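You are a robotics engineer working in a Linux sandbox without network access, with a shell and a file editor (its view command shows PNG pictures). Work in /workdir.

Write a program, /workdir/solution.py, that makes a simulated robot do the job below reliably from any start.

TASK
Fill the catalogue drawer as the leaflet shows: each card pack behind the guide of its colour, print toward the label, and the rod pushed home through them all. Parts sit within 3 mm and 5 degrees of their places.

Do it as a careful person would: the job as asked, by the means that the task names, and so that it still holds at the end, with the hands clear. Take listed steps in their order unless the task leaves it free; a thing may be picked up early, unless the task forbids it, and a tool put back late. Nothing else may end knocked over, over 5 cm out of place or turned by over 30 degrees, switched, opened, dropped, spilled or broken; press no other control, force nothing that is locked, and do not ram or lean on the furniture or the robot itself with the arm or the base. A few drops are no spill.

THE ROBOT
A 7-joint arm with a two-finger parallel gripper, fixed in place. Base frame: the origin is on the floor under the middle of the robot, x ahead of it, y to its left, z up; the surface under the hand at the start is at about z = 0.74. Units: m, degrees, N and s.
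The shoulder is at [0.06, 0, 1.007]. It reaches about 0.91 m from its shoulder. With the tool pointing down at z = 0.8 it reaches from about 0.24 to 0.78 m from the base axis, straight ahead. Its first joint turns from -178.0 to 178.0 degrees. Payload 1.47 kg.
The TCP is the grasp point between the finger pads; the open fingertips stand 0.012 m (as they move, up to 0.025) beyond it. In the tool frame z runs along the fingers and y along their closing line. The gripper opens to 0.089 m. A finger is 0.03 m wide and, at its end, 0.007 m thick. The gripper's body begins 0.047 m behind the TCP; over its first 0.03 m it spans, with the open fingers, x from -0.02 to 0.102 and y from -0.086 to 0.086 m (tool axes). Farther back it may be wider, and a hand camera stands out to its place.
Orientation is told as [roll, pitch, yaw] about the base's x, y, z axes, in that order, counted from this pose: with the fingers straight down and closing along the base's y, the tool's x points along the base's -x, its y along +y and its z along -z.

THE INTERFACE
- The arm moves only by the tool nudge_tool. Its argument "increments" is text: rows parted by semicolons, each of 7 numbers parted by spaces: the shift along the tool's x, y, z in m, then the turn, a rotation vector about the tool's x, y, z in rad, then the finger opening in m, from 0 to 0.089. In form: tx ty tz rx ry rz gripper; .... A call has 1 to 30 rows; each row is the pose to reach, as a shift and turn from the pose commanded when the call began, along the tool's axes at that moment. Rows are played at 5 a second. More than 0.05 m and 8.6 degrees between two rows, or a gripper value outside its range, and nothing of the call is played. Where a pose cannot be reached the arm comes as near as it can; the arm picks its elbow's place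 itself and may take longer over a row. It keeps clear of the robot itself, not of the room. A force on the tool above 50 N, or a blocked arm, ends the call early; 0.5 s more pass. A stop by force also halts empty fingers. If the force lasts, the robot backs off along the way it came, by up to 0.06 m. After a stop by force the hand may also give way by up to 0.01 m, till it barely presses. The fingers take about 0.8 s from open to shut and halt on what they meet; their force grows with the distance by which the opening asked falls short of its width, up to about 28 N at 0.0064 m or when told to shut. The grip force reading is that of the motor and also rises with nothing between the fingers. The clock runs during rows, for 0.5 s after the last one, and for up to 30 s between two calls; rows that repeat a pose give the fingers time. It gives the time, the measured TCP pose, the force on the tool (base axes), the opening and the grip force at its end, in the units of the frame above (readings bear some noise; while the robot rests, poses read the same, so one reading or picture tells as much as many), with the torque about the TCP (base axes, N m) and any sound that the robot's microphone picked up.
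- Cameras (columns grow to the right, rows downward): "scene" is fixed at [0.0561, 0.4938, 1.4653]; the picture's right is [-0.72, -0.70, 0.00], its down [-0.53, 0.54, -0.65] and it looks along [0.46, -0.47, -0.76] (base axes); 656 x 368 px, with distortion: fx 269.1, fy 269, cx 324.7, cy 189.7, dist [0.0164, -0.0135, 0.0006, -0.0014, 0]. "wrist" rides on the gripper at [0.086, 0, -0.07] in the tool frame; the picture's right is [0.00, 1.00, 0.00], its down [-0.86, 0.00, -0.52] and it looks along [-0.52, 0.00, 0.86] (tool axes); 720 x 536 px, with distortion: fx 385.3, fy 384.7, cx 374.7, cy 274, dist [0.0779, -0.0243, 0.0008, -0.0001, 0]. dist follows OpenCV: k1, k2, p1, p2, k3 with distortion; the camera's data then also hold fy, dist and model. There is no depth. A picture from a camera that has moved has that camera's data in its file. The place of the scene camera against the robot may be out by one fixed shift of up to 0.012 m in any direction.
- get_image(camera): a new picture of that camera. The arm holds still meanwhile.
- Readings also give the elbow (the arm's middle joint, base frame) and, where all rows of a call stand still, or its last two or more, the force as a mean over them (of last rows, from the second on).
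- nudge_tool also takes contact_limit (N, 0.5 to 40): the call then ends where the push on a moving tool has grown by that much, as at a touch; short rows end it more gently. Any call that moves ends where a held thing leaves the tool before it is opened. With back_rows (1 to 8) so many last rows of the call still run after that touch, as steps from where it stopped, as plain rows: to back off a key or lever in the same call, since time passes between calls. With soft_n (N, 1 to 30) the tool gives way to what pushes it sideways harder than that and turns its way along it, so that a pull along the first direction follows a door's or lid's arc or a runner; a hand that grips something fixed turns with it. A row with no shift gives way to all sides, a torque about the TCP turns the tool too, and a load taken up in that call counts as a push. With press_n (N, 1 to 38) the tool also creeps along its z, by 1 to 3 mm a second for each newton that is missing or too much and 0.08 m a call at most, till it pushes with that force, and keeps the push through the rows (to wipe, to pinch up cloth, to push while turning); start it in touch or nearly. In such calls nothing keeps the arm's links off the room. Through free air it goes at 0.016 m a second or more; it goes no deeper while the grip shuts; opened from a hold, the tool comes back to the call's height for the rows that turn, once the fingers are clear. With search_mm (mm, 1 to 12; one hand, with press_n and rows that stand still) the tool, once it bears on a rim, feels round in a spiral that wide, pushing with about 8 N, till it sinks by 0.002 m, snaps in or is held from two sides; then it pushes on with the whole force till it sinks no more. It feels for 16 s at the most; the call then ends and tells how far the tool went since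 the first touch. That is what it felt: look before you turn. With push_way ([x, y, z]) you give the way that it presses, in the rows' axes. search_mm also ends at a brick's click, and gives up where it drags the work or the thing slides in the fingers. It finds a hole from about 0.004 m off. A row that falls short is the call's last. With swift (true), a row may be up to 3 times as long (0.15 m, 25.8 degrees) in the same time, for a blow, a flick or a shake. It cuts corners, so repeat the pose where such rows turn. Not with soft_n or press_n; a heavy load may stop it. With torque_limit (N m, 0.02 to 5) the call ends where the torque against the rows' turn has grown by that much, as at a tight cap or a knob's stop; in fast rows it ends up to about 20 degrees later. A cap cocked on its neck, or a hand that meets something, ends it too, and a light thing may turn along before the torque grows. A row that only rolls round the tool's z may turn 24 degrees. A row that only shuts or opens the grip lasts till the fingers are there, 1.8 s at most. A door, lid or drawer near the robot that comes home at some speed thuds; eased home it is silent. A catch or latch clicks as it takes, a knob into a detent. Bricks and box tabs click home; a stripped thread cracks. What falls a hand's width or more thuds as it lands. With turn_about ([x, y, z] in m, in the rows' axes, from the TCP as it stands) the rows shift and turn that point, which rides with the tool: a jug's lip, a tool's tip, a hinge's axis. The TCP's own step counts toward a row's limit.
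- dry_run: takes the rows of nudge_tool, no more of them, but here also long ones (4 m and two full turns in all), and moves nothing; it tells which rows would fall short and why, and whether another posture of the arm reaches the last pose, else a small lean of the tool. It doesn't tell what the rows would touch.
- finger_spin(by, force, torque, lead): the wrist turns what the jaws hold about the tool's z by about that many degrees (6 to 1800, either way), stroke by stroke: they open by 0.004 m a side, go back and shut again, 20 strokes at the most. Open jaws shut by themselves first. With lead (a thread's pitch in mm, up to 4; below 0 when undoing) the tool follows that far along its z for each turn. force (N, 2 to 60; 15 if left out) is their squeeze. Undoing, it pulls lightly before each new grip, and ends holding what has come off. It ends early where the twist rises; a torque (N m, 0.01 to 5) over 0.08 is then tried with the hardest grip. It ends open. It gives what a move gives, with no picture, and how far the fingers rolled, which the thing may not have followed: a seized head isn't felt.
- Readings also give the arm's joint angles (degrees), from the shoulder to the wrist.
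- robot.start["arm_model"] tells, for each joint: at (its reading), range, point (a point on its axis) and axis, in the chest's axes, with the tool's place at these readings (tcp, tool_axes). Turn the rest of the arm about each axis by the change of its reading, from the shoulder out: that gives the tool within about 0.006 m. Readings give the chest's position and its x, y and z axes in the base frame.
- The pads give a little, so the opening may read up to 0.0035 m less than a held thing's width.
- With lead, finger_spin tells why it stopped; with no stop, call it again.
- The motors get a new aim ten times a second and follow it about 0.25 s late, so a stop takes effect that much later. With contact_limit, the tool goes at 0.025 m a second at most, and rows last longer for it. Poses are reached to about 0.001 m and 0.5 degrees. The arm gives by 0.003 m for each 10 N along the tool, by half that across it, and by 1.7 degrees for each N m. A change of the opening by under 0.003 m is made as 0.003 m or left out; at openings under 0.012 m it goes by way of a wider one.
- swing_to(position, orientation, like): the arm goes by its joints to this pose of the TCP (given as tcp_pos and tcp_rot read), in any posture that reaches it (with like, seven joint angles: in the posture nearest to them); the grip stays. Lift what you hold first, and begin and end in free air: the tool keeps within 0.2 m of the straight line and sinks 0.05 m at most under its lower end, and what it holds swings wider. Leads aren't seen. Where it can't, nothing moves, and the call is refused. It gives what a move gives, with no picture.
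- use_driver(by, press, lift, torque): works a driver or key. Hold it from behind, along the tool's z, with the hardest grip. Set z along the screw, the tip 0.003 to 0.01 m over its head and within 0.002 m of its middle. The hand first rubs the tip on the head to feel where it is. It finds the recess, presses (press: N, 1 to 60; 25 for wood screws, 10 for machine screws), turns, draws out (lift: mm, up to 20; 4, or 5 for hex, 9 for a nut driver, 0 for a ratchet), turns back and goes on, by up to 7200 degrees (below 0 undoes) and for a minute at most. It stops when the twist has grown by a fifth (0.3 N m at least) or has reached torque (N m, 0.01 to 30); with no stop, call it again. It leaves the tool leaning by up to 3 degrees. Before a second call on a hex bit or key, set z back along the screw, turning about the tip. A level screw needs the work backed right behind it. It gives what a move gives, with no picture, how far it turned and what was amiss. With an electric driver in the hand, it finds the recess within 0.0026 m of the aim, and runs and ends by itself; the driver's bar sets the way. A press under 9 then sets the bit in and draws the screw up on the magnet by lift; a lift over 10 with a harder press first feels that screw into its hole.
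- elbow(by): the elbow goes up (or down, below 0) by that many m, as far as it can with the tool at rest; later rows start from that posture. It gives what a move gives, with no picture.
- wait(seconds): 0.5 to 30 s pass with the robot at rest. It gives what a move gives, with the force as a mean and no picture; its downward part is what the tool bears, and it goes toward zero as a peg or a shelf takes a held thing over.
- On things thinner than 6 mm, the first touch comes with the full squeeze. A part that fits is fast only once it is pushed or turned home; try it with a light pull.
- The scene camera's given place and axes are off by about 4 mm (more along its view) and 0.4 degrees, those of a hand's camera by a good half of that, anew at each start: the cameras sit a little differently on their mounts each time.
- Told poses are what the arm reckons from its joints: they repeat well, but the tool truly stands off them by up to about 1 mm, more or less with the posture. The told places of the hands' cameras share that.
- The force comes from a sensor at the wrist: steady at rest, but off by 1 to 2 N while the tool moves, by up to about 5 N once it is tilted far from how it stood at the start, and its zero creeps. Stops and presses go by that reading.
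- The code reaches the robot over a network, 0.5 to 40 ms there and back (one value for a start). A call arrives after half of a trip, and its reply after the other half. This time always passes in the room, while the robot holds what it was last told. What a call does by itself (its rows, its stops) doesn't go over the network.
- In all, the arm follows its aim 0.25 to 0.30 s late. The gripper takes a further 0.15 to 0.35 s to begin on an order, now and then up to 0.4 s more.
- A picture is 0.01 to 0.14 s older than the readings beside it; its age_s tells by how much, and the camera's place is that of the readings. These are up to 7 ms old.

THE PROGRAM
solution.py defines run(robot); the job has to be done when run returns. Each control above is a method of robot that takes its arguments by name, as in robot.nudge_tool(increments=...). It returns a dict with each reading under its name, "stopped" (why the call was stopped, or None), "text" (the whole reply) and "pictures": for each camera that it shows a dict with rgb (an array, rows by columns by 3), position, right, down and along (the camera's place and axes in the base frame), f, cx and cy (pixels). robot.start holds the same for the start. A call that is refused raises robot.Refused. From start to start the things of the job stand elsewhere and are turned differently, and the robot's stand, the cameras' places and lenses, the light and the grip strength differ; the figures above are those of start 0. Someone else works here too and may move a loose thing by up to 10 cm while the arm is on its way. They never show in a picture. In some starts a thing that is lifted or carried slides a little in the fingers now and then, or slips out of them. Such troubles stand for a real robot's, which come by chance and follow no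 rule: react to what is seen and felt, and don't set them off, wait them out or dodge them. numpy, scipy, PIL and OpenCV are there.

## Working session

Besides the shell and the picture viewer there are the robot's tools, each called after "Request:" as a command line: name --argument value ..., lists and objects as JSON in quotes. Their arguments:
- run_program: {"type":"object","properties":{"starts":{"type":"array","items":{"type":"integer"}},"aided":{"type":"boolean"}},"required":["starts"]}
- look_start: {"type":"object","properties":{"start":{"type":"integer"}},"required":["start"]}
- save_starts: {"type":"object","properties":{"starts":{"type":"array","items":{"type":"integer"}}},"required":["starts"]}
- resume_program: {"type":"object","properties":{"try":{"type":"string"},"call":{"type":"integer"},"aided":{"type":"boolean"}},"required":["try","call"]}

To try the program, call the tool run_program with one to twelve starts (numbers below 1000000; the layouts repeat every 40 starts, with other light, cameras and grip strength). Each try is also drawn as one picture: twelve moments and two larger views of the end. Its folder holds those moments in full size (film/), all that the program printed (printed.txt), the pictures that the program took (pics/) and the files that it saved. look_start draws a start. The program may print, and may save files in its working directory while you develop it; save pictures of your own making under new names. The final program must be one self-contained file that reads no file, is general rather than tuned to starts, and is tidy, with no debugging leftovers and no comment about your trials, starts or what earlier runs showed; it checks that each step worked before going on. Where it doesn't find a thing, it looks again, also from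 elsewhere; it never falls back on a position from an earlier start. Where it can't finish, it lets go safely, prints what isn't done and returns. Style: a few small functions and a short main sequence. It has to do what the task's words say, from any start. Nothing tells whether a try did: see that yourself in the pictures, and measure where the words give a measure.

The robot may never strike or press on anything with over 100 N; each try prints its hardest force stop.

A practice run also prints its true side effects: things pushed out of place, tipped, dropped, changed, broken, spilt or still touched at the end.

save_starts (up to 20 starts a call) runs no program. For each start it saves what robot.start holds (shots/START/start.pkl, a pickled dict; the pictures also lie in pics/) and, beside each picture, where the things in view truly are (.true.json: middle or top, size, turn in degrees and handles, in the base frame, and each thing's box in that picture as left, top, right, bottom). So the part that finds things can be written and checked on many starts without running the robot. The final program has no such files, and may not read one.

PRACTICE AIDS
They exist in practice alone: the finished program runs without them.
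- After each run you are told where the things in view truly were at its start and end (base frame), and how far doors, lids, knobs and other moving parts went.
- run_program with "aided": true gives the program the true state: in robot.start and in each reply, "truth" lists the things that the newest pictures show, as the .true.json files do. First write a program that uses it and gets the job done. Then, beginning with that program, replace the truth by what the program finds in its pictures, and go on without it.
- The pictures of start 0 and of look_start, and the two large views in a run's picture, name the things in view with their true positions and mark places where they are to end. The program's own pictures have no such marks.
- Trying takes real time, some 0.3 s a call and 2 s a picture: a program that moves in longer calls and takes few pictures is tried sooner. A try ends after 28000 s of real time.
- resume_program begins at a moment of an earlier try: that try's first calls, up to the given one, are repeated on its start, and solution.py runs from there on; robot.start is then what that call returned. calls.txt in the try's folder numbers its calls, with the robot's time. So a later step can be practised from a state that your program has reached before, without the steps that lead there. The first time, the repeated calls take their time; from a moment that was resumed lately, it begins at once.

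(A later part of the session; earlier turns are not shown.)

```bash
cd /workdir/src; cat b_find.py; cat bb_locate.py
```

```text
from a_core import *


def edge_field(view, pixels):
    """The strength and direction of edges, as complex numbers with twice the angle of the edge's normal."""
    image = view.sample(pixels, cv2.GaussianBlur(view.rgb, (0, 0), 1))
    slope = (cv2.Sobel(image, -1, 1, 0) + 1j * cv2.Sobel(image, -1, 0, 1)) / 8
    field = (slope ** 2).sum(-1)
    return field / (np.abs(field) + 0.025 ** 2)


def whiteness(view, pixels):
    darkest = view.rgb.min(2)
    return np.clip(5 * (view.sample(pixels, darkest) / np.median(darkest) - 1.1), 0, 1)


def top_view(views, height, feature):
    """A feature of the pictures, laid on the level plane at a height and averaged over the views."""
    total, count = 0, 0.5
    points = np.dstack([GRID, np.full(GRID.shape[:2], TABLE + height)])
    for view in views:
        pixels = view.project(points)
        seen = cv2.erode(view.sample(pixels, view.free), np.ones((3, 3)))
        total, count = total + seen * feature(view, pixels), count + seen
    return total / count


def best_place(layers, allowed, yaws=range(0, 360, 3)):
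    """The pose on the table at which the layers, each (map, points, weights, order of the angle), agree best."""
    best, place = -np.inf, None
    spectra = [fft.fft2(np.complex64(layer[0])) for layer in layers]
    for yaw in yaws:
        product = 0
        for spectrum, (_, points, weights, order) in zip(spectra, layers):
            kernel = np.zeros(allowed.shape, np.complex64)
            columns, rows = np.rint(apply(pose(yaw=yaw), points)[:, :2] / CELL).astype(int).T
            np.add.at(kernel, (rows, columns), weights * np.exp(1j * order * np.radians(yaw)))
            product = product + spectrum * fft.fft2(kernel).conj()
        score = np.where(allowed, fft.ifft2(product).real, -np.inf)
        peak = np.unravel_index(np.argmax(score), score.shape)
        if score[peak] > best:
            best, place = score[peak], pose(*GRID[peak], TABLE, yaw=yaw)
    return place


def search(thing, views, things, *where):
    """Finds a thing, with what it carries, by its level edges."""
    points, directions = thing.edges(things)
    heights = np.where(np.abs(directions[:, 2]) < 0.5, 4 * np.round(points[:, 2] / 4), 0)
    levels = [heights == h for h in np.unique(heights) if h > 7 and np.sum(heights == h) > 40]
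    weights = -(directions[:, 0] + 1j * directions[:, 1]) ** 2 / np.sum(levels)
    layers = [(top_view(views, points[on, 2].mean(), edge_field), points[on], weights[on], 2) for on in levels]
    thing.move_to(best_place(layers, *where))
    fit(thing, views, things, ON_TABLE, reaches=(8, 6, 4))
    return best_fit(thing, views, things)


def near(place, radius):
    return np.linalg.norm(GRID - place[:2, 3], axis=2) < radius


def find_leaflet(views, allowed):
    points = cloud(range(-228, 229, 4), range(-16, 32, 4), 0)
    paper = (np.abs(points[:, 0]) < 210) & (points[:, 1] >= 0)
    weights = np.where(paper, 1 / paper.sum(), -1 / (~paper).sum())
    return best_place([(top_view(views, 10, whiteness), points, weights, 0)], allowed)


def colour_of(part, views, things):
    box = part.boxes[0]
    across, heights = ((-1.2, 1.2), (64, 68, 72)) if box[1] < 2 else ((-3, 0, 3), box[5] + 0.1)
    points = apply(part.pose, cloud(across, range(-56, 57, 8), heights))
    samples = [view.sample(view.project(points))[view.sees(points, things)] for view in views]
    return np.median(np.vstack([np.ones(3), *samples]), axis=0)


def print_contrast(pack, side, views, things):
    """How strongly a title stands out on one face of a pack, in each view that shows the face well."""
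    patch = lattice(12.2 * side, side * np.arange(-54, -10), np.arange(53, 74))[0]
    points, contrasts = apply(pack.pose, patch), []
    for view in views:
        eye = apply(inv(pack.pose), view.pose[:3, 3]) - (0, 0, 60)
        if side * eye[0] > 0.3 * np.linalg.norm(eye) and view.sees(points.reshape(-1, 3), things).all():
            face = view.sample(view.project(points)).mean(2)
            ink = (face[:, :4].max(1) + face[:, -4:].max(1)) / 2 - face[:, 6:-6].mean(1)
            contrasts.append(ink.mean() / face.mean())
    return contrasts


def name_parts(parts, views, things, palette):
    """Gives each part the name and shape that go with its colour. Returns the worst colour error."""
    colours = [colour_of(part, views, things) for part in parts]
    ratios = np.log(colours)[:, None] - np.log(list(palette.values()))
    ratios -= ratios.mean((0, 1))
    errors = np.linalg.norm(ratios - 0.7 * ratios.mean(2, keepdims=True), axis=2)
    rows, columns = linear_sum_assignment(errors)
    for part, colour, column in zip(parts, colours, columns):
        part.name, part.colour = list(palette)[column], colour
        if part.name == 'follower':
            part.boxes = FOLLOWER
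    return errors[rows, columns].max()


def turn_round(parts):
    for part in parts:
        part.place = part.place @ pose(yaw=180)


def face_packs(stand, views, things):
    """Turns the parts of a pack stand so that their x axes point out of the printed faces."""
    packs = [part for part in stand.load(things) if part.name != 'follower']
    front, back = (np.median([c for pack in packs for c in print_contrast(pack, side, views, things)] or [0.02])
                   for side in (1, -1))
    log('print', round(front, 3), round(back, 3))  # dbg
    if back > front:
        turn_round(stand.load(things))


def face_guides(stand, views, things):
    """Adds the tabs, and turns the guides so that their tabs are on the sides that the leaflet shows."""
    scores = []
    for guide in stand.load(things):
        middle = TABS[guide.name.split()[0]]
        rim = [(-1, 1, middle - 22.5, middle + 22.5, 93.5, 94)]
        scores.append([fit(Thing('tab', rim, guide.pose @ pose(yaw=turn)), views, [], (1, 0, 0, 0, 0, 0), (3, 2))
                       for turn in (0, 180)])
        guide.boxes = GUIDE + [(*rim[0][:4], 75, 94)]
    log('tabs', np.round(np.diff(scores)[:, 0], 2).tolist())  # dbg
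    if np.diff(scores).sum() > 0:
        turn_round(stand.load(things))
from b_find import *

# The half turns about its middle that leave a part's body as it is.
HALF_TURNS = [pose(), pose(yaw=180), pose(roll=180), pose(pitch=180)]


def middle_of(part):
    return pose(z=part.boxes[0][5] / 2)


def likeness(view, colour):
    """For each pixel: -1 where it differs from the colour, 1 where it is like it, 0 if like much of the picture too."""
    shade = np.log((view.rgb + 0.05) / (colour + 0.05))
    light = shade.mean(2)
    match = np.exp(-shade.var(2) / 0.035 ** 2 / 2 - (light / 0.5) ** 4)
    step = np.clip(12 + light / 0.06, 0, 23).astype(int)
    share = np.bincount(step.ravel(), match.ravel(), 24) / match.size
    return np.float32(match * (1 + 1 / (1 + (share[step] / 0.025) ** 2)) - 1)


def likely_poses(part, views, things, around):
    """The poses of a part near a point that fit best into where the views show its colour."""
    steps = np.arange(-200, 201, 5)
    grid = lattice(around[0] + steps, around[1] + steps, TABLE + np.arange(-5, 151, 5))
    value, maps = np.zeros(grid.shape[:3]), [likeness(view, part.colour) for view in views]
    for points, sheet in zip(grid, value):
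        points = points.reshape(-1, 3)
        votes = [view.sample(view.project(points), image) * view.sees(points, things) for view, image in zip(views, maps)]
        taken = np.any([inside(thing.solid, apply(inv(thing.pose), points), -2) for thing in things], 0)
        sheet.flat = np.where(taken | (points[:, 2] < TABLE), -1, np.mean(votes, 0) + 0.5 * np.min(votes, 0))
    half = np.ptp(np.reshape(part.boxes[0], (3, 2)), axis=1) / 2
    body = cloud(*(np.linspace(1 - h, h - 1, int(h / 7) + 1 + (h > 2)) for h in half))

    def score(turns, places):
        cells = (body @ turns.as_matrix().transpose(0, 2, 1) + places[:, None] - grid[0, 0, 0]) / 5
        return ndimage.map_coordinates(value, cells.T, order=1, cval=-1).mean(0)

    random = np.random.default_rng(0)
    weights = np.maximum(ndimage.uniform_filter(value, 3).ravel(), 0.01) ** 3
    places = random.choice(grid.reshape(-1, 3), 3000, p=weights / weights.sum())
    turns = Rotation.random(3000, random)
    scores = score(turns, places)
    for spread, count in zip(np.geomspace(25, 0.7, 120), np.geomspace(3000, 30, 120)):
        keep = np.argsort(-scores)[:int(count)]
        turns, places, scores = turns[keep], places[keep], scores[keep]
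        noise = spread * random.normal(size=(len(keep), 6)) * (random.random((len(keep), 6)) < 0.6)
        trial = turns * Rotation.from_rotvec(1.5 * noise[:, 3:], degrees=True), places + turns.apply(noise[:, :3])
        gain = score(*trial) - scores
        if (gain > 0).any():
            turns[gain > 0], places[gain > 0], scores[gain > 0] = trial[0][gain > 0], trial[1][gain > 0], (scores + gain)[gain > 0]
    poses = []
    for turn, place, s in zip(turns, places, scores):
        frame = pose(*place, *turn.as_euler('xyz', degrees=True))
        if all(np.abs(np.abs(apply(inv(other) @ frame, np.diag(half))) - np.diag(half)).max() > 4 for other, _ in poses):
            poses.append((frame, s))
    return [(frame @ inv(middle_of(part)), s) for frame, s in poses[:6]]
```

```bash
cd /workdir/src; cat c_arm.py d_job.py
```

```text
from b_find import *


# ---------------------------------------------------------------- the arm

class Failed(Exception):
    """A step that didn't work."""


class Dropped(Failed):
    """What the fingers held has left them."""


def fingertips(x, y, z, heading, lean):
    """The tool's pose with the fingertips at a point, the camera toward the heading, and the fingers leaning that way."""
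    return pose(x, y, z, 0, 180 + lean, 180 + heading) @ pose(z=-25)


def heading_of(tool):
    """The tool's heading, counted so that the last joint stays within its range."""
    return azimuth(tool) + wrap(np.degrees(np.arctan2(tool[0, 1], -tool[1, 1])) - azimuth(tool))


def between(start, end, step):
    """Poses along the straight way from one pose of the tool to another."""
    first, last = heading_of(start), heading_of(end)
    rest = [Rotation.from_matrix((pose(yaw=-h) @ p)[:3, :3]) for h, p in ((first, start), (last, end))]
    turn, shift = (rest[1] * rest[0].inv()).as_rotvec(), (end - start)[:3, 3]
    count = int(max(np.linalg.norm(shift) / step, (abs(last - first) + np.degrees(np.linalg.norm(turn))) / 8)) + 1
    path = []
    for share in np.arange(1, count + 1) / count:
        path.append(pose(*start[:3, 3] + share * shift, yaw=first + share * (last - first)))
        path[-1][:3, :3] = path[-1][:3, :3] @ (Rotation.from_rotvec(share * turn) * rest[0]).as_matrix()
    return path


def raised(tool, height):
    """The same pose, lifted until the fingertips are at least that high over the table."""
    return pose(z=max(TABLE + height - apply(tool, (0, 0, 25))[2], 0)) @ tool


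class Arm:
    def __init__(self, robot):
        self.robot, self.state, self.mount = robot, robot.start, np.zeros(6)
        self.aim, self.opening, self.held = self.pose, 89.0, 0.0
        self.model = {key: np.array(value, float) for key, value in robot.start['arm_model'].items()}

    @property
    def pose(self):
        return pose(*1000 * np.array(self.state['tcp_pos']), *self.state['tcp_rot']) @ pose(pitch=180)

    @property
    def width(self):
        return 1000 * self.state['width']

    def forward(self, angles):
        """The tool's place and axes at these joint angles, and a point and the axis of each joint."""
        turns = Rotation.from_rotvec(self.model['axis'] * (angles - self.model['at'])[:, None], degrees=True)
        turn, shift, points, axes = np.eye(3), np.array(self.state['chest position']), [], []
        for joint, point, axis in zip(turns.as_matrix(), self.model['point'], self.model['axis']):
            points.append(turn @ point + shift)
            axes.append(turn @ axis)
            turn, shift = turn @ joint, shift + turn @ (point - joint @ point)
        return turn @ self.model['tcp'] + shift, turn @ self.model['tool_axes'].T, np.array(points), np.array(axes)

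    def posture(self, tool):
        """Joint angles for a pose of the tool, with the elbow up and a little reach to spare; None if there are none."""
        goal = apply(pose(yaw=azimuth(tool)), (8, 0, 0)) + tool[:3, 3]
        angles = np.array([azimuth(tool), 10, 0, 110, 0, 70, azimuth(tool) - heading_of(tool)])
        for _ in range(30):
            place, turn, points, axes = self.forward(angles)
            error = np.r_[goal / 1000 - place, 0.3 * Rotation.from_matrix(tool[:3, :3] @ turn.T).as_rotvec()]
            if np.linalg.norm(error) < 0.001:
                return angles
            jacobian = np.vstack([np.cross(axes, place - points).T, 0.3 * axes.T]) * (1, 1, 0, 1, 1, 1, 1)
            change = np.degrees(jacobian.T @ np.linalg.solve(jacobian @ jacobian.T + 1e-4 * np.eye(6), error))
            angles = np.clip(angles + change * min(1, 25 / np.abs(change).max()), *(self.model['range'] + (7, -7)).T)
        return None

    def reaches(self, *tools):
        return all(self.posture(tool) is not None for tool in tools)

    def play(self, path, **options):
        """Follows a list of poses. Returns False if the arm was stopped or fell short."""
        for first in range(0, len(path), 30):
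            steps = [inv(self.aim) @ tool for tool in path[first:first + 30]]
            rows = [(*step[:3, 3] / 1000, *Rotation.from_matrix(step[:3, :3]).as_rotvec(), self.opening / 1000)
                    for step in steps]
            self.state = self.robot.nudge_tool(
                increments=';'.join(' '.join(f'{value:.6f}' for value in row) for row in rows), **options)
            self.aim = self.aim @ steps[-1]
            if self.opening == 0 and self.width < self.held / 2:
                log('DROPPED', str(self.state['stopped'])[:18], self.pose[:3, 3], self.state['time_s'], self.state['text'].splitlines()[-2][:14])  # dbg
                self.aim, self.held = self.pose, 0.0
                raise Dropped('a part slipped out of the fingers')
            if self.state['stopped'] or apart(self.aim, self.pose) > 8:
                log('  stop', str(self.state['stopped'])[11:34], (self.aim - self.pose)[:3, 3], self.state['force'])  # dbg
                self.aim = self.pose
                return False
        return True

    def move(self, *goals, step=40, **options):
        legs = zip((self.aim,) + goals, goals)
        return self.play([tool for start, end in legs for tool in between(start, end, step)], **options)

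    def travel(self, goal, height=CARRY):
        """Goes to a pose in free air by way of a safe height, and brings the elbow up again if it has strayed."""
        above = raised(goal, height)
        arrived = self.move(raised(self.aim, height), above)
        like = self.posture(above)
        if like is not None and (not arrived or abs(self.state['joint angles'][2]) > 20):
            log('  swing', arrived, self.state['joint angles'], like)  # dbg
            with contextlib.suppress(self.robot.Refused):
                self.state = self.robot.swing_to(position=(above[:3, 3] / 1000).tolist(), like=like.tolist(),
                                                 orientation=angles_of(above @ pose(pitch=180)).tolist())
                self.aim = above
        if not self.move(goal):
            raise Failed('the arm could not get there')
        drift = (self.pose - self.aim)[:3, 3]
        if np.linalg.norm(drift) > 1.2:
            self.aim = pose(*0.7 * drift) @ self.aim

    def grip(self, opening):
        self.opening, self.held = opening, 0.0
        self.play([self.aim] * 3)
        self.held = self.width if opening == 0 and self.width > 1 else 0.0

    def take(self, thing, grip, width):
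        """Shuts the fingers at a grip on a thing, which they centre. Tells whether they hold something of its width."""
        self.grip(0)
        log('   gripped', round(self.width, 1), self.state['gripper_force'], self.state['force'])  # dbg
        if abs(self.width - width) > 1.5 + width / 30:
            return False
        error = inv(self.pose) @ thing.pose @ grip
        thing.carrier, thing.place = self, pose(error[0, 3], 0, error[2, 3], pitch=angles_of(error)[1]) @ inv(grip)
        return True

    def picture(self):
        self.count = getattr(self, 'count', 0) + 1  # dbg
        return View(self.robot.get_image(camera='wrist')['pictures']['wrist'], self.mount, self.width)

    def look(self, point, heading=None, distance=330, slant=0):
        """Takes a picture of a point from above, or at a slant from the side of the heading."""
        heading = azimuth(pose(*point)) if heading is None else heading
        for lean in sorted((28, 20, 10, 0, 40, 50), key=lambda lean: abs(24 - slant - lean)):
            camera = pose(*point, 0, 180 + lean, 180 + heading) @ pose(0, 0, 0, *CAMERA[3:]) @ pose(z=-distance)
            if self.reaches(camera @ inv(pose(*CAMERA))):
                self.opening = 0 if self.held else 89.0
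                self.travel(camera @ inv(pose(*CAMERA)))
                return [self.picture()]
        return []
from c_arm import *

# Points on the hand, without the fingers, in the tool's frame.
HAND = np.vstack([cloud((-20, -7, 7, 20), np.linspace(-70, 70, 15), (-47, -77)),
                  cloud(np.linspace(20, 104, 7), np.linspace(-45, 45, 10), (-47, -90)),
                  cloud((-48, 48), (-48, 0, 48), (-110, -150, -200))])
# Places along a finger, with its thickness there.
FINGER = {25: 7, 16: 7, 7: 14, -5: 14, -18: 14, -28: 17.5, -37: 24.5}


def clear(tool, opening, things, but=None):
    """Tells whether the hand is clear of the things at this pose."""
    fingers = [cloud((-15, 0, 15), side * (opening / 2 + np.arange(0, thickness + 1, 3.5)), z)
               for side in (-1, 1) for z, thickness in FINGER.items()]
    body, fingers = apply(tool, HAND), apply(tool, np.vstack(fingers))
    return body[:, 2].min() > TABLE + 10 and \
        not any(thing.meets(body, 5) or thing is not but and thing.meets(fingers, 1.5) for thing in things)


# ---------------------------------------------------------------- finding things

class Desk:
    """What is known about the things on the table."""

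    def __init__(self):
        self.drawer = Thing('drawer', DRAWER, pose(), faint=RIBS_AND_PULL)
        self.rest = Thing('rod rest', REST, pose())
        self.rod = Thing('rod', ROD, pose(z=32), self.rest)
        self.leaflet = Thing('leaflet', LEAFLET, pose())
        self.stands, self.things = [], [self.drawer, self.rest, self.rod]
        for name, base, part, count, pitch in [('guide stand', GUIDE_STAND, GUIDE, 7, 36)] + \
                2 * [('pack stand', PACK_STAND, PACK, 4, 56)]:
            stand = Thing(name, base, pose())
            self.stands.append(stand)
            self.things += [stand] + [Thing('part', part, pose(pitch * (slot - (count - 1) / 2), 0, 6), stand)
                                      for slot in range(count)]

    def part(self, name):
        return next(thing for thing in self.things if thing.name == name)


def sweep(arm, azimuths, radius):
    if azimuth(arm.pose) > np.mean(azimuths):
        azimuths = azimuths[::-1]
    return [view for angle in azimuths
            for view in arm.look(apply(pose(yaw=angle), (radius, 0, TABLE)), distance=520)]


def close_views(arm, thing):
    """Pictures of a thing from both its ends, and for the drawer with the hand turned both ways."""
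    if thing.name == 'rod rest':
        return arm.look(apply(thing.pose, (-120, 0, 30)))
    views = []
    for side in (-1, 1):
        point = apply(thing.pose, (side * {'pack stand': 110, 'guide stand': 70}.get(thing.name, 0), 0, 60))
        views += arm.look(point, azimuth(thing.pose) + side * 65 * (thing.name == 'drawer'), distance=300)
    return views


def survey(arm, views):
    """Finds everything in the views and in closer ones. Returns None if something isn't found."""
    desk, free = Desk(), np.ones(GRID.shape[:2], bool)
    for thing in [desk.drawer, *desk.stands, desk.rest]:
        family = [thing] + thing.load(desk.things)
        search(thing, views, family, free & near(desk.drawer.pose, 450) if thing is desk.rest else free)
        close = close_views(arm, thing)
        views += close
        search(thing, views, family, free & near(thing.pose, 150 if thing is not desk.rest else 300))
        best_fit(thing, views, family, reaches=(8, 6, 4, 3, 2, 2), calibrate=thing is desk.drawer)
        quality = best_fit(thing, close, family) if close else 0
        log(thing.name, round(quality, 2), thing.pose[:2, 3], round(yaw_of(thing.pose), 1), arm.mount)  # dbg
        if quality < 0.4:
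            return None
        free &= ~near(thing.pose, 100)
    guide_stand, *pack_stands = desk.stands
    worst = max(name_parts(guide_stand.load(desk.things), views, desk.things, GUIDES),
                name_parts([p for stand in pack_stands for p in stand.load(desk.things)], views, desk.things, PACKS))
    log('colours', worst, [t.name for t in desk.things if t.carrier])  # dbg
    if worst > 0.25:
        return None
    face_guides(guide_stand, views, desk.things)
    for stand in pack_stands:
        face_packs(stand, views, desk.things)
    desk.leaflet.move_to(find_leaflet(views, near(desk.drawer.pose, 380)))
    log('leaflet', desk.leaflet.pose[:2, 3], yaw_of(desk.leaflet.pose))  # dbg
    desk.things.append(desk.leaflet)
    return desk


def find_everything(arm):
    views = [arm.picture()]
    arm.travel(fingertips(*arm.pose[:2, 3], TABLE + 330, azimuth(arm.pose), 0), height=330)
    arm.robot.elbow(by=0.2)
    for azimuths, radius in (((-50, -25, 0, 25, 50), 600), ((-85, -62, -37, -12, 12, 37, 62, 85), 680),
                             ((-75, -50, -25, 0, 25, 50, 75), 520)):
        views += sweep(arm, azimuths, radius)
        desk = survey(arm, views)
        if desk:
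            return desk
        views = []
    raise Failed('the things of the job were not found')


def stands_still(arm, desk, thing, view):
    """Fits a thing on the table to a new picture. If it has been moved, finds it anew and returns False."""
    before = thing.pose
    quality = best_fit(thing, [view], desk.things)
    log('  ', thing.name, round(quality, 2), (inv(before) @ thing.pose)[:2, 3], round(yaw_of(inv(before) @ thing.pose), 1))  # dbg
    if quality > 0.48 and apart(before, thing.pose) < 4:
        return True
    thing.move_to(before)
    find_again(arm, desk, thing)
    return apart(before, thing.pose) < 2 and abs(yaw_of(inv(before) @ thing.pose)) < 1


def look_around(arm, point):
    """Pictures of a place from up to four sides."""
    frame = pose(*point[:2], TABLE + 40, yaw=azimuth(pose(*point)))
    return [view for x, y in ((0, -150), (-120, 0), (0, 150), (50, 0))
            for view in arm.look(apply(frame, (x, y, 0)), yaw_of(frame), distance=310)]


def find_again(arm, desk, thing):
    """Looks for a thing round the place where it stood, if need be from several sides."""
    before, views = thing.pose, []
    for x, y in ((0, 0), (-90, -60), (90, -60), (0, 90)):
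        views += arm.look(apply(before, (x, y, 60)), distance=360)
        quality = search(thing, views, desk.things, near(before, 150), yaw_of(before) + np.arange(-60, 61, 3)) \
            if views else 0
        log('AGAIN', thing.name, round(quality, 2), (inv(before) @ thing.pose)[:2, 3], round(yaw_of(inv(before) @ thing.pose), 1))  # dbg
        snap('again', arm, desk)  # dbg
        if quality > 0.6 - 0.05 * len(views):
            return
    raise Failed(f'the {thing.name} was not found again')
```

```bash
cd /workdir/src; cat e_parts.py m_main.py
```

```text
from d_job import *


# ---------------------------------------------------------------- guides and packs

def place_of(name):
    """Where a part belongs, in the drawer's frame."""
    if name == 'follower':
        return pose(-126.5, 0, 14)
    colour, kind = name.split()
    return pose(SLOTS[list(TABS).index(colour)] - (15.2 if colour == 'white' else 16) * (kind == 'pack'), 0, 14)


def thickness_of(part):
    return 2 * part.boxes[0][1]


def plan_grip(arm, desk, part):
    """The best pose of the tool on a part, and how far above its place the part has to be let go; or None."""
    thickness, top = thickness_of(part), part.boxes[0][5]
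    places = part.pose, desk.drawer.pose @ place_of(part.name)
    turns = {side: max(abs(heading_of(place @ fingertips(0, 0, 0, 90 * side, 0)) - azimuth(place)) for place in places)
             for side in (1, -1)}
    options = itertools.product((1, -1), (-40, -30, -20, -15, -10, 0, 10, 15, 20, 30, 40),
                                (0, -3, 3, -20, 20, -38, 38, -44, 44, -50, 50))

    def effort(option):
        side, lean, y = option
        return abs(lean - 4) + abs(y) / 2 + max(turns[side] - 90, 0) / 2

    for depth, (side, lean, y) in itertools.product((27, 19, 11), sorted(options, key=effort)):
        grip = fingertips(0, y, top - depth, 90 * side, lean)
        lifts = (z for z in range(37) if clear(pose(z=z) @ places[1] @ grip, thickness + 6, desk.things, part))
        if (part.pose @ grip)[2, 2] < -0.6 and \
                arm.reaches(*(raised(place @ grip, z) for z in (CARRY, 0) for place in places)) and \
                clear(pose(z=36) @ places[1] @ grip, thickness + 6, desk.things, part) and \
                clear(part.pose @ grip, thickness + 14, desk.things, part):
            return grip, next(lifts)
    return None


def pick(arm, desk, part):
    """Takes a part from its stand. Returns how far above its place it has to be let go."""
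    for _ in range(4):
        plan = plan_grip(arm, desk, part)
        if plan is None:
            raise Failed(f'the {part.name} is out of reach')
        grip, lift = plan
        log(part.name, 'grip', apply(grip, (0, 0, 25)), angles_of(grip), 'lift', lift, 't', arm.state['time_s'])  # dbg
        arm.opening = 89.0
        arm.travel(raised(part.pose @ grip, CARRY))
        view = arm.picture()
        if not stands_still(arm, desk, part.carrier, view):
            continue
        quality = fit(part, [view], desk.things, (1.5, 1 * ('guide' not in part.name), 0, 0, 1, 1), reaches=(4, 3, 2))
        snap(part.name, arm, desk)  # dbg
        log('   part', round(quality, 2))  # dbg
        if quality < 0.4:
            raise Failed(f'the {part.name} is not in its stand')
        part.move_to(pose(*apply(part.pose, (0, 0, 60))[:2], TABLE + 6, yaw=yaw_of(part.pose)))
        arm.opening = thickness_of(part) + 14
        arm.move(raised(part.pose @ grip, 110), step=8)
        if arm.move(part.pose @ grip, step=5, contact_limit=5):
            if arm.take(part, grip, thickness_of(part)):
                arm.move(pose(z=30) @ arm.aim, step=8)
                return lift
            arm.grip(thickness_of(part) + 14)
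    raise Failed(f'the {part.name} could not be taken')


def hold_at(desk, part, x=0.0, y=0.0, z=0.0, tilt=0.0):
    """The tool's pose with the held part off its place, its foot at height z and tilted about its leading corner."""
    half, x = part.boxes[0][3], place_of(part.name)[0, 3] + x
    return desk.drawer.pose @ pose(x, y + half, z, -tilt) @ pose(y=-half) @ inv(part.place)


def offset(desk, part):
    """Where a part is, from its place."""
    return inv(desk.drawer.pose @ place_of(part.name)) @ part.pose


def see_hold(desk, part, view):
    """Fits the held part to a picture. A pack's top shows how it has slid in the fingers; a thin part's doesn't."""
    held = part.place
    if 'pack' in part.name:
        shifts = [(0, y + 1.2 * roll, 0, roll) for roll in (0, -5, 5, -10, 10) for y in (0, -6, 6)]
        quality = best_fit(part, [view], desk.things, (1, 4, 3, 3, 0, 0.5), shifts, reaches=(12, 8, 4, 3))
    else:
        quality = fit(part, [view], desk.things, (1.5, 0, 0, 0, 0, 0.4), reaches=(8, 5, 3, 2))
    log('   hand', round(quality, 2), (inv(held) @ part.place)[:3, 3], angles_of(inv(held) @ part.place))  # dbg
    if quality < (0.7 if 'pack' in part.name else 0.45):
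        part.place = held


def square_up(arm, desk, part):
    """Presses the foot of the held part on the drawer's front, so that it is level and its height is known."""
    x = 117 - place_of(part.name)[0, 3]
    arm.travel(hold_at(desk, part, x, z=115))
    if not arm.move(hold_at(desk, part, x, z=80), step=1.5, contact_limit=12):
        log('   squared', offset(desk, part)[:3, 3] - (x, 0, 80), arm.state['force'])  # dbg
        part.place = part.place @ pose(z=80 - offset(desk, part)[2, 3])
    arm.move(hold_at(desk, part, x, z=120), step=10)


def feel_hold(arm, desk, part):
    """Finds how far the held part has slid along its length, by touching the drawer's side with its corner."""
    x = -12 if 'guide' in part.name else 8
    arm.move(hold_at(desk, part, x, -18, 80, 8), step=12)
    if arm.move(hold_at(desk, part, x, -18, 55, 8), step=3, contact_limit=3) and \
            not arm.move(hold_at(desk, part, x, 12, 55, 8), step=0.8, contact_limit=1.5):
        corner = apply(offset(desk, part), (0, part.boxes[0][3], 0))[1]
        log('   felt', round(63.5 - corner, 1), arm.state['force'])  # dbg
        part.place = part.place @ pose(y=63.3 - corner)
    arm.move(hold_at(desk, part, x, -10, 80, 8), step=8)


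def lower(arm, desk, part, lift, aside):
    """Lowers the held part into its place, a guide with one corner first. Returns False if it catches."""
    def at(*where):
        return hold_at(desk, part, *where)

    def where():  # dbg
        return offset(desk, part)[:3, 3], angles_of(offset(desk, part)), arm.state['force']  # dbg

    bottom = 14.5 + lift
    if 'guide' in part.name:
        arm.move(at(aside, -1.8, 73, 5), step=10)
        touched = arm.move(at(aside, -1.8, 63, 5), at(0, -1.8, 58, 5), step=2, contact_limit=5) and \
            not arm.move(at(0, 4, 58, 5), step=0.8, contact_limit=1.5)
        y = apply(offset(desk, part), (0, 67, 0))[1] - 67
        log('   corner', touched, *where())  # dbg
        if touched and y > -2.5 and arm.move(at(0, y + 1, 55, 4), at(0, y + 0.6, 49), step=2, contact_limit=8):
            arm.move(at(0, y + 0.3, bottom), step=5, contact_limit=8)
    elif 'pack' in part.name:
        arm.move(at(aside, 0, 112), step=10)
        arm.move(at(aside, 0, 60), at(0, 0, bottom), step=4, contact_limit=5)
    else:
        arm.move(at(2, 0, 74), step=10)
        arm.move(at(2, 0, 45), at(0, 0, bottom), step=4, contact_limit=6)
    log('   down', *where())  # dbg
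    return offset(desk, part)[2, 3] < max(lift + 3, 25)


def put(arm, desk, part, lift):
    misses = 0
    for _ in range(7):
        arm.travel(raised(hold_at(desk, part), CARRY))
        view = arm.picture()
        snap(part.name, arm, desk)  # dbg
        if not stands_still(arm, desk, desk.drawer, view):
            continue
        see_hold(desk, part, view)
        if misses and 'pack' not in part.name:
            feel_hold(arm, desk, part)
        if lower(arm, desk, part, lift, (0, 0, 0.8, -0.8)[misses % 4]):
            arm.grip(thickness_of(part) + 6)
            part.carrier, part.place = desk.drawer, place_of(part.name)
            arm.move(raised(arm.aim, 125), step=15)
            return
        misses += 1
        log('CAUGHT', part.name)  # dbg
        arm.picture()  # dbg
        snap('caught', arm, desk)  # dbg
        arm.move(pose(z=35) @ arm.aim, step=8)
        if 'pack' not in part.name:
            square_up(arm, desk, part)
    raise Failed(f'the {part.name} does not go in')


def is_seated(arm, desk, part):
    """Looks at a part from the front, where its height shows."""
    place = place_of(part.name)
    arm.opening = 89.0
    arm.travel(pose(*45 * desk.drawer.pose[:3, 0]) @ raised(arm.aim, CARRY))
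    view = arm.picture()
    stands_still(arm, desk, desk.drawer, view)
    quality = fit(part, [view], desk.things, (3, 2, 3, 1, 1, 1))
    snap(part.name, arm, desk)  # dbg
    shift = offset(desk, part)
    log('   placed', round(quality, 2), shift[:3, 3], angles_of(shift))  # dbg
    seated = quality > 0.5 and apart(place, part.place) < 2.8
    part.place = place @ pose(*shift[:2, 3] * seated * ('guide' not in part.name))
    return seated


def press_down(arm, desk, part):
    """Presses on a part near both its ends with the shut fingers. Tells whether it is at its full depth then."""
    gaps = []
    for y in (-45, 45, -45):
        top = max(box[5] for box in part.boxes if box[2] < y < box[3])
        tools = [part.pose @ fingertips(0, y, top + 15 * np.sin(np.radians(lean)), heading, lean)
                 for lean in (0, 15, 30) for heading in (90, -90)]
        tool = next((tool for tool in tools if arm.reaches(tool, raised(tool, 150))), None)
        if tool is None:
            return False
        arm.opening = 0
        arm.travel(raised(tool, 150), 150)
        arm.move(pose(z=-3) @ tool, step=3, contact_limit=6)
        gaps.append((arm.pose - tool)[2, 3])
    log('PRESSED', part.name, np.round(gaps, 1))  # dbg
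    arm.move(raised(arm.aim, 150), step=15)
    return np.abs(gaps[1:]).max() < 2.5


def fill_in(arm, desk, part):
    """Takes a part from its stand and puts it into the drawer."""
    stand, slot = part.carrier, part.place
    for _ in range(4):
        try:
            put(arm, desk, part, pick(arm, desk, part))
        except Dropped:
            snap('dropped', arm, desk)  # dbg
            arm.grip(thickness_of(part) + 14)
            point = (*part.pose[:2, 3], TABLE + 40)  # dbg
            for turn in (-120, 0, 120): arm.look(point, azimuth(pose(*point)) + turn, slant=30)  # dbg
            snap('looked', arm, desk)  # dbg
            part.carrier, part.place = stand, slot
            continue
        if is_seated(arm, desk, part) or press_down(arm, desk, part):
            return
        break
    raise Failed(f'the {part.name} is not in its place')
from g_room import *


def run(robot):
    arm = Arm(robot)
    desk = find_everything(arm)
    snap('survey', arm, desk)  # dbg
    try:
        make_room(arm, desk)
        for name in ['follower'] + [f'{colour} {kind}' for colour in TABS for kind in ('guide', 'pack')]:
            fill_in(arm, desk, desk.part(name))
        thread_rod(arm, desk)
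        print('Done.')
    except Failed as failure:
        print('Not done:', failure)
        snap('failed', arm, desk)  # dbg
        arm.picture(); robot.get_image(camera='scene')  # dbg
```

```bash
cd /workdir/src; cat f_rod.py g_room.py
```

```text
from e_parts import *


# ---------------------------------------------------------------- the rod

ROLLS = (0, 15, -15, 30, -30)


def rod_place(depth):
    """The rod's pose in the drawer's frame, with its tip that deep in the hole."""
    return pose(398 - depth, 0, 24)


def rod_grip(roll, lean):
    return pose(roll=roll) @ fingertips(-70, 0, -10, 0, lean)


def rod_push(depth, roll, lean):
    """The tool's pose in the drawer's frame, with the shut fingers at the knob."""
    return rod_place(depth) @ pose(roll=roll) @ fingertips(35.5, 0, -7, 0, np.interp(depth, (130, 240), (lean, -15)))


def plan_rod(arm, desk, yielding=(), give=32):
    """The hand's lean on the rod, and its roll about it to take it and to put it in; None if there is no way.

    The drawer is taken as filled, the stands as empty, and the yielding ones as shifted out of the way."""
    drawer = desk.drawer.pose
    stands = [Thing('stand', stand.boxes + np.array([1, -1, 1, -1, 0, 0]) * give * (stand in yielding), stand.pose)
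              for stand in desk.stands]
    way = apply(drawer, cloud(range(130, 441, 10), (-12, 0, 12), 16))
    if any(thing.meets(way, 9) for thing in (desk.rest, desk.leaflet, *stands)):
        return None
    things = [Thing('drawer', desk.drawer.solid + CONTENTS, drawer), desk.rest, desk.leaflet, *stands]

    def works(*tools):
        return all(clear(tool, 20, things) for tool in tools) and arm.reaches(raised(tools[0], 130), *tools)

    for lean, roll in itertools.product((0, 20), ROLLS):
        if works(*(drawer @ rod_place(depth) @ rod_grip(roll, lean) for depth in (-25, 70, 150 - lean)),
                 drawer @ rod_push(135 - lean, roll, lean), drawer @ rod_push(272, roll, lean)):
            for first_roll in ROLLS:
                if works(desk.rod.pose @ rod_grip(first_roll, lean)):
                    return lean, first_roll, roll
    return None


def take_rod(arm, desk):
    """Looks at the drawer's front and takes the rod from its rest. Returns the hand's lean and rolls."""
    rod = desk.rod
    for _ in range(4):
        heading = heading_of(desk.drawer.pose @ rod_grip(0, 0))
        stands_still(arm, desk, desk.drawer, *arm.look(apply(desk.drawer.pose, (90, 0, 60)), heading, 260, slant=20))
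        snap('front', arm, desk)  # dbg
        view, = arm.look(apply(rod.pose, (-100, 0, 0)), heading_of(rod.pose @ rod_grip(0, 0)), distance=260)
        if not stands_still(arm, desk, desk.rest, view):
            continue
        quality = fit(rod, [view], desk.things, (5, 1, 0, 0, 0, 0.5))
        plan = plan_rod(arm, desk) or plan_rod(arm, desk, desk.stands, give=3)
        log('rod plan', plan, round(quality, 2), rod.place[:3, 3], 't', arm.state['time_s'])  # dbg
        snap('rod', arm, desk)  # dbg
        if plan is None:
            raise Failed('the rod has no free way in')
        grip = rod_grip(plan[1], plan[0])
        arm.opening = 20.0
        arm.travel(raised(rod.pose @ grip, 130), 130)
        arm.move(raised(rod.pose @ grip, 55), step=10)
        if arm.move(rod.pose @ grip, step=5, contact_limit=5):
            if arm.take(rod, grip, 4.8):
                arm.picture()  # dbg
                snap('rod gripped', arm, desk)  # dbg
                arm.move(pose(z=30) @ arm.aim, step=8)
                return plan
            arm.grip(20)
    raise Failed('the rod could not be taken')


def insert_rod(arm, desk, lean, turn):
    """Puts the held rod so far in that it carries itself, and lets it go. Returns that depth; 0 if the rod catches."""
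    rod = desk.rod

    def at(depth, z=0.0):
        return desk.drawer.pose @ pose(z=z) @ rod_place(depth) @ pose(roll=turn) @ inv(rod.place)

    arm.travel(at(-25, 110), 130)
    arm.picture()  # dbg
    snap('rod over', arm, desk)  # dbg
    if arm.move(at(-25, 30), step=12) and arm.move(at(-25), at(-8), step=4, contact_limit=4):
        if arm.move(at(20), step=2, contact_limit=4):
            arm.move(at(150 - lean), step=4, contact_limit=6)
    tip = apply(inv(desk.drawer.pose) @ rod.pose, (-272, 0, 0))
    log('   rod in', tip, arm.state['force'], arm.state['ft_torque'])  # dbg
    if 126 - tip[0] < 100:
        arm.move(at(-25), at(-25, 30), step=6)
        return 0
    arm.grip(16)
    rod.hand_over(desk.drawer)
    arm.move(raised(arm.aim, 70), step=10)
    return 126 - tip[0]


def put_back(arm, desk, lean, roll):
    """Lays the held rod on its rest again."""
    desk.rod.carrier, desk.rod.place = desk.rest, pose(z=32)
    tool = desk.rod.pose @ rod_grip(roll, lean)
    arm.travel(pose(z=30) @ tool, 130)
    arm.move(tool, step=3, contact_limit=4)
    arm.grip(20)


def push_rod(arm, desk, depth, lean, roll):
    """Pushes on the knob until the rod is home."""
    def at(depth):
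        return desk.drawer.pose @ rod_push(depth, roll, lean)

    arm.opening = 0
    arm.move(raised(at(depth - 15), 70), step=20)
    arm.move(at(depth - 15), step=8)
    arm.move(at(150), at(240), at(266), step=4, contact_limit=8)
    arm.move(at(275), step=1, contact_limit=4)
    depth = 433.5 - apply(inv(desk.drawer.pose) @ arm.pose, (0, 0, 25))[0]
    log('   pushed', round(depth, 1), arm.state['force'])  # dbg
    arm.aim = arm.pose
    arm.move(at(depth - 20), step=8)
    arm.move(raised(arm.aim, 130), step=20)
    if depth < 270:
        raise Failed('the rod is not home')


def thread_rod(arm, desk):
    for _ in range(4):
        lean, first_roll, roll = take_rod(arm, desk)
        depth = insert_rod(arm, desk, lean, roll - first_roll)
        if depth:
            return push_rod(arm, desk, depth, lean, roll)
        put_back(arm, desk, lean, first_roll)
    raise Failed('the rod does not go in')
from f_rod import *


# ---------------------------------------------------------------- making room

def handles(desk, thing):
    """Where the fingers can hold the empty drawer or a filled stand: each what they hold, their opening and pose."""
    if thing is desk.drawer:
        return [(thing, 30, fingertips(22, y, 34, heading, lean))
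                for lean in (0, 15, -15) for y in (68.5, -68.5) for heading in (0, 180)]
    return [(part, thickness_of(part) + 14, part.place @ fingertips(0, 0, 40, heading, lean))
            for lean in (0, 15) for part in thing.load(desk.things) for heading in (90, -90)]


def drag(arm, desk, thing, goal):
    """Brings the drawer or a stand to a place nearby, and looks where it has come to stand."""
    if not stands_still(arm, desk, thing, *arm.look(apply(thing.pose, (0, 0, 60)))):
        return

    def effort(handle):
        tool = thing.pose @ handle[2]
        return np.hypot(*tool[:2, 3]) + abs(heading_of(tool) - azimuth(tool)) + 3000 * tool[2, 2]

    for held, opening, grip in sorted(handles(desk, thing), key=effort):
        if clear(thing.pose @ grip, opening, desk.things, held) and \
                arm.reaches(*(raised(place @ grip, z) for z in (0, 130) for place in (thing.pose, goal))):
            break
    else:
        raise Failed(f'the {thing.name} cannot be shifted')
    log('drag', thing.name, held.name, (inv(thing.pose) @ goal)[:2, 3], round(yaw_of(inv(thing.pose) @ goal)), angles_of(grip))  # dbg
    lift = pose(z=12 * (held is thing))
    arm.opening = opening
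    arm.travel(raised(thing.pose @ grip, 120))
    if arm.move(thing.pose @ grip, step=5, contact_limit=5):
        arm.grip(0)
        with contextlib.suppress(Dropped):
            if arm.held and arm.move(lift @ arm.aim, lift @ goal @ grip, goal @ grip, step=4):
                thing.move_to(goal)
        log('   dragged', arm.state['force'], arm.state['ft_torque'])  # dbg
        arm.grip(opening)
    arm.move(raised(arm.aim, 120), step=15)
    find_again(arm, desk, thing)


def nearest_place(desk, thing, home, suits):
    """The free place for a thing, nearest to its home, that suits with a little to spare; None if there is none."""
    start, rim = thing.pose, outline(thing.boxes, 12)[0]
    others = [other for other in (desk.drawer, desk.rest, desk.rod, desk.leaflet, *desk.stands) if other is not thing]
    moves = sorted((move for move in itertools.product(range(-40, 41, 10), range(-40, 41, 10), range(-26, 27, 2))
                    if np.hypot(*move[:2]) < 43), key=lambda move: np.hypot(*move[:2]) + 2 * abs(move[2]))

    def fits(place):
        thing.move_to(place)
        good = not any(other.meets(apply(place, rim), 6) for other in others) and suits()
        thing.move_to(start)
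        return good

    return next((home @ pose(x, y, yaw=turn) for x, y, turn in moves
                 if all(fits(home @ pose(x, y + error, yaw=turn)) for error in (3, -3))), None)


def arrange(arm, desk, thing, *wishes):
    """Shifts a thing a little, if need be, so that the first of the wishes holds that can be met."""
    home, slack = thing.pose, np.eye(4)
    for _ in range(5):
        for suits in wishes:
            if suits():
                return
            goal = nearest_place(desk, thing, home, suits)
            if goal is not None:
                drag(arm, desk, thing, goal @ slack)
                slack = inv(thing.pose) @ goal @ slack if apart(thing.pose, goal @ slack) < 10 else np.eye(4)
                break
        else:
            break
    raise Failed(f'there is no good place for the {thing.name}')


def make_room(arm, desk):
    """Sees to it that all parts and their places are within reach, and that the rod has a free way."""
    def within_reach(places, lean):
        grips = [fingertips(0, -lean * side, 50, 90 * side, lean) for side in (1, -1)]
        return any(arm.reaches(*(raised(place @ grip, CARRY) for place in places)) for grip in grips)

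    def drawer_suits(yielding):
        return lambda: plan_rod(arm, desk, yielding) and all(
            within_reach([desk.drawer.pose @ place_of(name)], 10) for name in ('follower', 'red guide'))

    def stand_suits(stand, yielding):
        return lambda: plan_rod(arm, desk, yielding) and all(
            any(within_reach([part.pose, desk.drawer.pose @ place_of(part.name)], lean) for lean in (10, 0, 20, 30))
            for part in stand.load(desk.things))

    arrange(arm, desk, desk.drawer, drawer_suits(()), drawer_suits(desk.stands))
    for number, stand in enumerate(desk.stands):
        arrange(arm, desk, stand, stand_suits(stand, desk.stands[number + 1:]))
```

```bash
cd /workdir; cat tmp/stress.py tmp/x6.py tmp/drops.py tmp/t25.py tmp/t26.py tmp/dbg.py tmp/res.py tmp/sum.sh tmp/mp.py; ls runs | tail -30
```

```text
class Slippery:
    """Practice only: opens the fingers in the middle of a carry."""
    def __init__(self, robot, seed):
        self.robot, self.rng, self.left, self.width = robot, np.random.default_rng(seed), None, 0.089
    def __getattr__(self, name):
        return getattr(self.robot, name)
    def nudge_tool(self, increments, **options):
        rows = [r.split() for r in increments.split(';')]
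        moving = any(abs(float(v)) > 1e-4 for v in rows[-1][:3])
        if self.left is not None and float(rows[0][6]) == 0 and self.width > 0.001 and moving:
            if self.left < len(rows) or options:
                k = 0 if options else self.left
                self.left = None
                rows = (rows + [rows[-1]] * 3)[:k + 4]
                rows = [r[:6] + ['%.4f' % (self.width + 0.01) if i >= k else '0'] for i, r in enumerate(rows)]
                self.robot.nudge_tool(increments=';'.join(' '.join(r) for r in rows))
                state = self.robot.nudge_tool(increments='0 0 0 0 0 0 0;0 0 0 0 0 0 0')
                state['stopped'] = 'forced release'; self.width = state['width']
                return state
            self.left -= len(rows)
        state = self.robot.nudge_tool(increments=increments, **options)
        self.width = state['width']
        return state
def run(robot):
    import pickle
    robot = Slippery(robot, int(robot.start['tcp_pos'][0] * 1e4))
    arm = Arm(robot)
    desk = find_everything(arm)
    snap('survey', arm, desk)
    rng = robot.rng
    colours = list(rng.permutation(list(TABS)))
    names = [colours[0] + ' guide', colours[1] + ' pack', colours[2] + ' guide', colours[3] + ' pack' if rng.random() < .7 else 'follower']
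    out = []
    for name in names:
        part = desk.part(name)
        try:
            lift = pick(arm, desk, part)
            robot.left = int(rng.integers(0, 14))
            k = robot.left
            arm.travel(raised(hold_at(desk, part), CARRY))
            arm.move(pose(z=-20) @ arm.aim, contact_limit=5)
        except Dropped:
            part.hand_over(None)
            snap('dropped', arm, desk)
            arm.grip(thickness_of(part) + 14)
            n = arm.count
            views = look_around(arm, part.pose[:3, 3])
            t = robot.get_image(camera='scene').get('truth')
            out.append((name, k, len(SNAPS) - 1, n + 1, arm.count + 1, {t.name: t.colour for t in desk.things}, t))
            pickle.dump(out, open('drops.pkl', 'wb'))
            part.move_to(pose(0, 0, 0))
        except Failed as f:
            print(name, f)
            arm.grip(30)
from dbg import *
from d_job import Desk
def cases(batch):
    for f in sorted(glob.glob(f'/workdir/runs/{batch}_*/drops.pkl')):
        run=f.split('/')[-2]; P=pics(run)
        for name,k,i,a,b,col,t in pickle.load(open(f,'rb')):
            desk,tag,count,mount,tool,width=load_desk(run,i,Desk)
            for th in desk.things: th.colour=col[th.name]
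            yield run,name,k,desk,[View(p,mount) for p in P[a:b]],t
if __name__=='__main__':
    ims=[]
    for run,name,k,desk,V,t in cases('022'):
        v=V[min(1,len(V)-1)]; im=cv2.resize(v.lens['rgb'][:400,110:610,::-1],None,fx=.56,fy=.56,interpolation=cv2.INTER_AREA).copy()
        cv2.putText(im,f'{run[9:]} {name} {k} n{len(V)}',(3,14),0,0.5,(0,0,255),2); ims.append(im)
    while len(ims)%7: ims.append(ims[0]*0)
    cv2.imwrite('a.png',np.vstack([np.hstack(ims[i:i+7]) for i in range(0,len(ims),7)])); print(t and t[0] if isinstance(t,list) else t)
from drops import *
from bb_locate import *
import time,multiprocessing as mp
cv2.setNumThreads(1)
def all_cases():
    prev={}
    for n,(run,name,k,desk,V,t) in enumerate(cases('022')): yield n,run,name,k,desk,V,t
def work(run):
    out=[]; known={}
    for n,r,name,k,desk,V,t in all_cases():
        if r!=run: continue
        for nm,p in known.items(): desk.part(nm).move_to(p)
        part=desk.part(name); t0=time.time(); around=part.pose[:3,3].copy()
        others=[x for x in desk.things if x is not part]
        L=likely_poses(part,V,others,around); t1=time.time(); res=[]
        for p,s in L:
            for h in HALF_TURNS if 'guide' in name else HALF_TURNS[:1]:
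                part.move_to(p@middle_of(part)@h@inv(middle_of(part)))
                q=fit(part,V,desk.things,(6,6,6,5,5,5),reaches=(10,6,4,3,2)); res.append((q+0.3*s,q,s,part.pose))
        _,q,s,p=max(res,key=lambda r:r[0]); part.move_to(p); known[name]=p
        c=apply(p,(0,0,47 if 'guide' in name else part.boxes[0][5]/2)); err=min(np.linalg.norm(np.array(x['centre'])*1e3-c) for x in t)
        print(n,run[9:],name,'q %.2f s %.2f err %.1f'%(q,s,err),'n',len(L),np.round([x[1] for x in L],2),'t %.0f %.0f'%(t1-t0,time.time()-t1),flush=True)
        v=V[1]; im=draw(v,desk.things,[part],s=1,mask=False); u=v.project(c).astype(int).clip(140,(720-140,536-140))
        im=im[u[1]-140:u[1]+140,u[0]-140:u[0]+140].copy(); cv2.putText(im,f'{n} {name} {q:.2f}',(3,14),0,0.5,(0,0,255),2); out.append((n,im,p))
    return out
if __name__=='__main__':
    runs=sorted({c[1] for c in all_cases()})
    with mp.Pool(2) as pool: R=sorted(sum(pool.map(work,runs),[]),key=lambda r:r[0])
    pickle.dump([r[2] for r in R],open('located.pkl','wb')); ims=[r[1] for r in R]
    while len(ims)%7: ims.append(ims[0]*0)
    cv2.imwrite('a.png',np.vstack([np.hstack(ims[i:i+7]) for i in range(0,len(ims),7)]))
from drops import *
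import bb_locate; from bb_locate import *
sel=list(map(int,sys.argv[1:])); rows=[]
for n,(run,name,k,desk,V,t) in enumerate(cases('022')):
    if n in sel:
        v=V[1]; L=likeness(v,desk.part(name).colour); print(n,name,desk.part(name).colour)
        a=cv2.resize(v.lens['rgb'][:400,60:660,::-1],None,fx=.5,fy=.5); b=cv2.resize(cv2.cvtColor(np.uint8(np.clip((L[:400,60:660]+1)*127,0,255)),cv2.COLOR_GRAY2BGR),None,fx=.5,fy=.5)
        a=a.copy(); cv2.putText(a,f'{n} {name}',(3,14),0,0.5,(0,0,255),2); rows.append(np.hstack([a,b]))
while len(rows)%3: rows.append(rows[0]*0)
cv2.imwrite('a.png',np.vstack([np.hstack(rows[i:i+3]) for i in range(0,len(rows),3)]))
import sys; sys.path.insert(0,'/workdir/src'); sys.path.insert(0,'/workdir/tmp')
from a_core import *
from data import *
import data
np.set_printoptions(precision=2,suppress=True,linewidth=170)
def draw(v,things,only=None,s=2,mask=True):
    im=cv2.resize(v.lens['rgb'][:,:,::-1],None,fx=s,fy=s,interpolation=cv2.INTER_CUBIC).copy()
    for t in (only or things):
        p,d=outline(t.boxes); P=apply(t.pose,p); ok=v.sees(P,things)
        for x,y in v.project(P[ok]): cv2.circle(im,(int(((x+.5)*s-.5)*16),int(((y+.5)*s-.5)*16)),12,(0,255,0),-1,cv2.LINE_AA,4)
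    if mask:
        c,_=cv2.findContours(v.free,cv2.RETR_LIST,cv2.CHAIN_APPROX_SIMPLE); cv2.drawContours(im,[(k*s).astype(np.int32) for k in c],-1,(255,0,255),1)
    return im
def tpose(t,z=TABLE): return pose(t['centre'][0]*1e3,t['centre'][1]*1e3,z,yaw=t['yaw'])
import pickle
def load_desk(run,i,Desk):
    S=pickle.load(open(f'/workdir/runs/{run}/snaps.pkl','rb')); tag,count,mount,tool,aim,width,L=S[i]
    desk=Desk(); desk.things.append(desk.leaflet)
    for t,(n,b,p,c,f) in zip(desk.things,L): t.name,t.boxes,t.faint,t.carrier,t.place=n,b,f,None,p
    for t,(n,b,p,c,f) in zip(desk.things,L):
        if c is not None: t.carrier=desk.things[c] if isinstance(c,int) else Thing('hand',[],tool); t.move_to(p)
    return desk,tag,count,mount,tool,width
def resume(robot, run_, i, start=0):
    import pickle
    if 'arm_model' not in robot.start:
        robot.start['arm_model'] = pickle.load(open(f'/workdir/shots/{start}/start.pkl', 'rb'))['arm_model']
    arm = Arm(robot)
    tag, count, mount, tool, aim, width, L = pickle.load(open(f'/workdir/runs/{run_}/snaps.pkl', 'rb'))[i]
    desk = Desk(); desk.things.append(desk.leaflet)
    for t, (n, b, p, c, f) in zip(desk.things, L): t.name, t.boxes, t.faint, t.carrier, t.place = n, b, f, None, p
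    for t, (n, b, p, c, f) in zip(desk.things, L):
        if c is not None: t.carrier = desk.things[c] if isinstance(c, int) else Thing('hand', [], tool); t.move_to(p)
    arm.mount[:] = mount; arm.count = 0
    print('resumed', tag, np.abs(tool - arm.pose)[:3, 3])
    if width < 60: arm.opening = 0
    return arm, desk
#!/bin/bash
# short summary of the logs of a batch
for d in /workdir/runs/$1_start*; do echo "== ${d##*start}: $(tail -n 1 $d/printed.txt | cut -c1-80)"; grep -h "CAUGHT\|DROPPED\|PRESSED\|AGAIN\|^drag\|rod in\|pushed\|None\|LOCATED\|REGRASP" $d/log.txt | cut -c1-${2:-110} | head -${3:-14}; done
import sys,cv2,numpy as np,glob
# usage: mp.py out ncols scale files...
out=sys.argv[1]; n=int(sys.argv[2]); sc=float(sys.argv[3]); ims=[]
for f in sys.argv[4:]:
    im=cv2.imread(f); im=cv2.resize(im,None,fx=sc,fy=sc,interpolation=cv2.INTER_CUBIC if sc>1 else cv2.INTER_AREA)
    cv2.putText(im,f.split('/')[-1][:-4],(5,20),0,0.6,(0,0,255),2); ims.append(im)
h=max(i.shape[0] for i in ims); w=max(i.shape[1] for i in ims)
ims=[cv2.copyMakeBorder(i,0,h-i.shape[0],0,w-i.shape[1],0) for i in ims]
while len(ims)%n: ims.append(ims[0]*0)
cv2.imwrite(out,np.vstack([np.hstack(ims[i:i+n]) for i in range(0,len(ims),n)]))
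018_start98
019_start119
020_start122
020_start126
020_start131
020_start134
020_start136
020_start138
020_start146
020_start149
020_start158
020_start159
021_start118
021_start119
021_start122
021_start126
021_start131
021_start136
021_start138
021_start158
021_start69
021_start86
022_start13
022_start20
022_start3
022_start31
022_start37
022_start4
022_start7
022_start8
```

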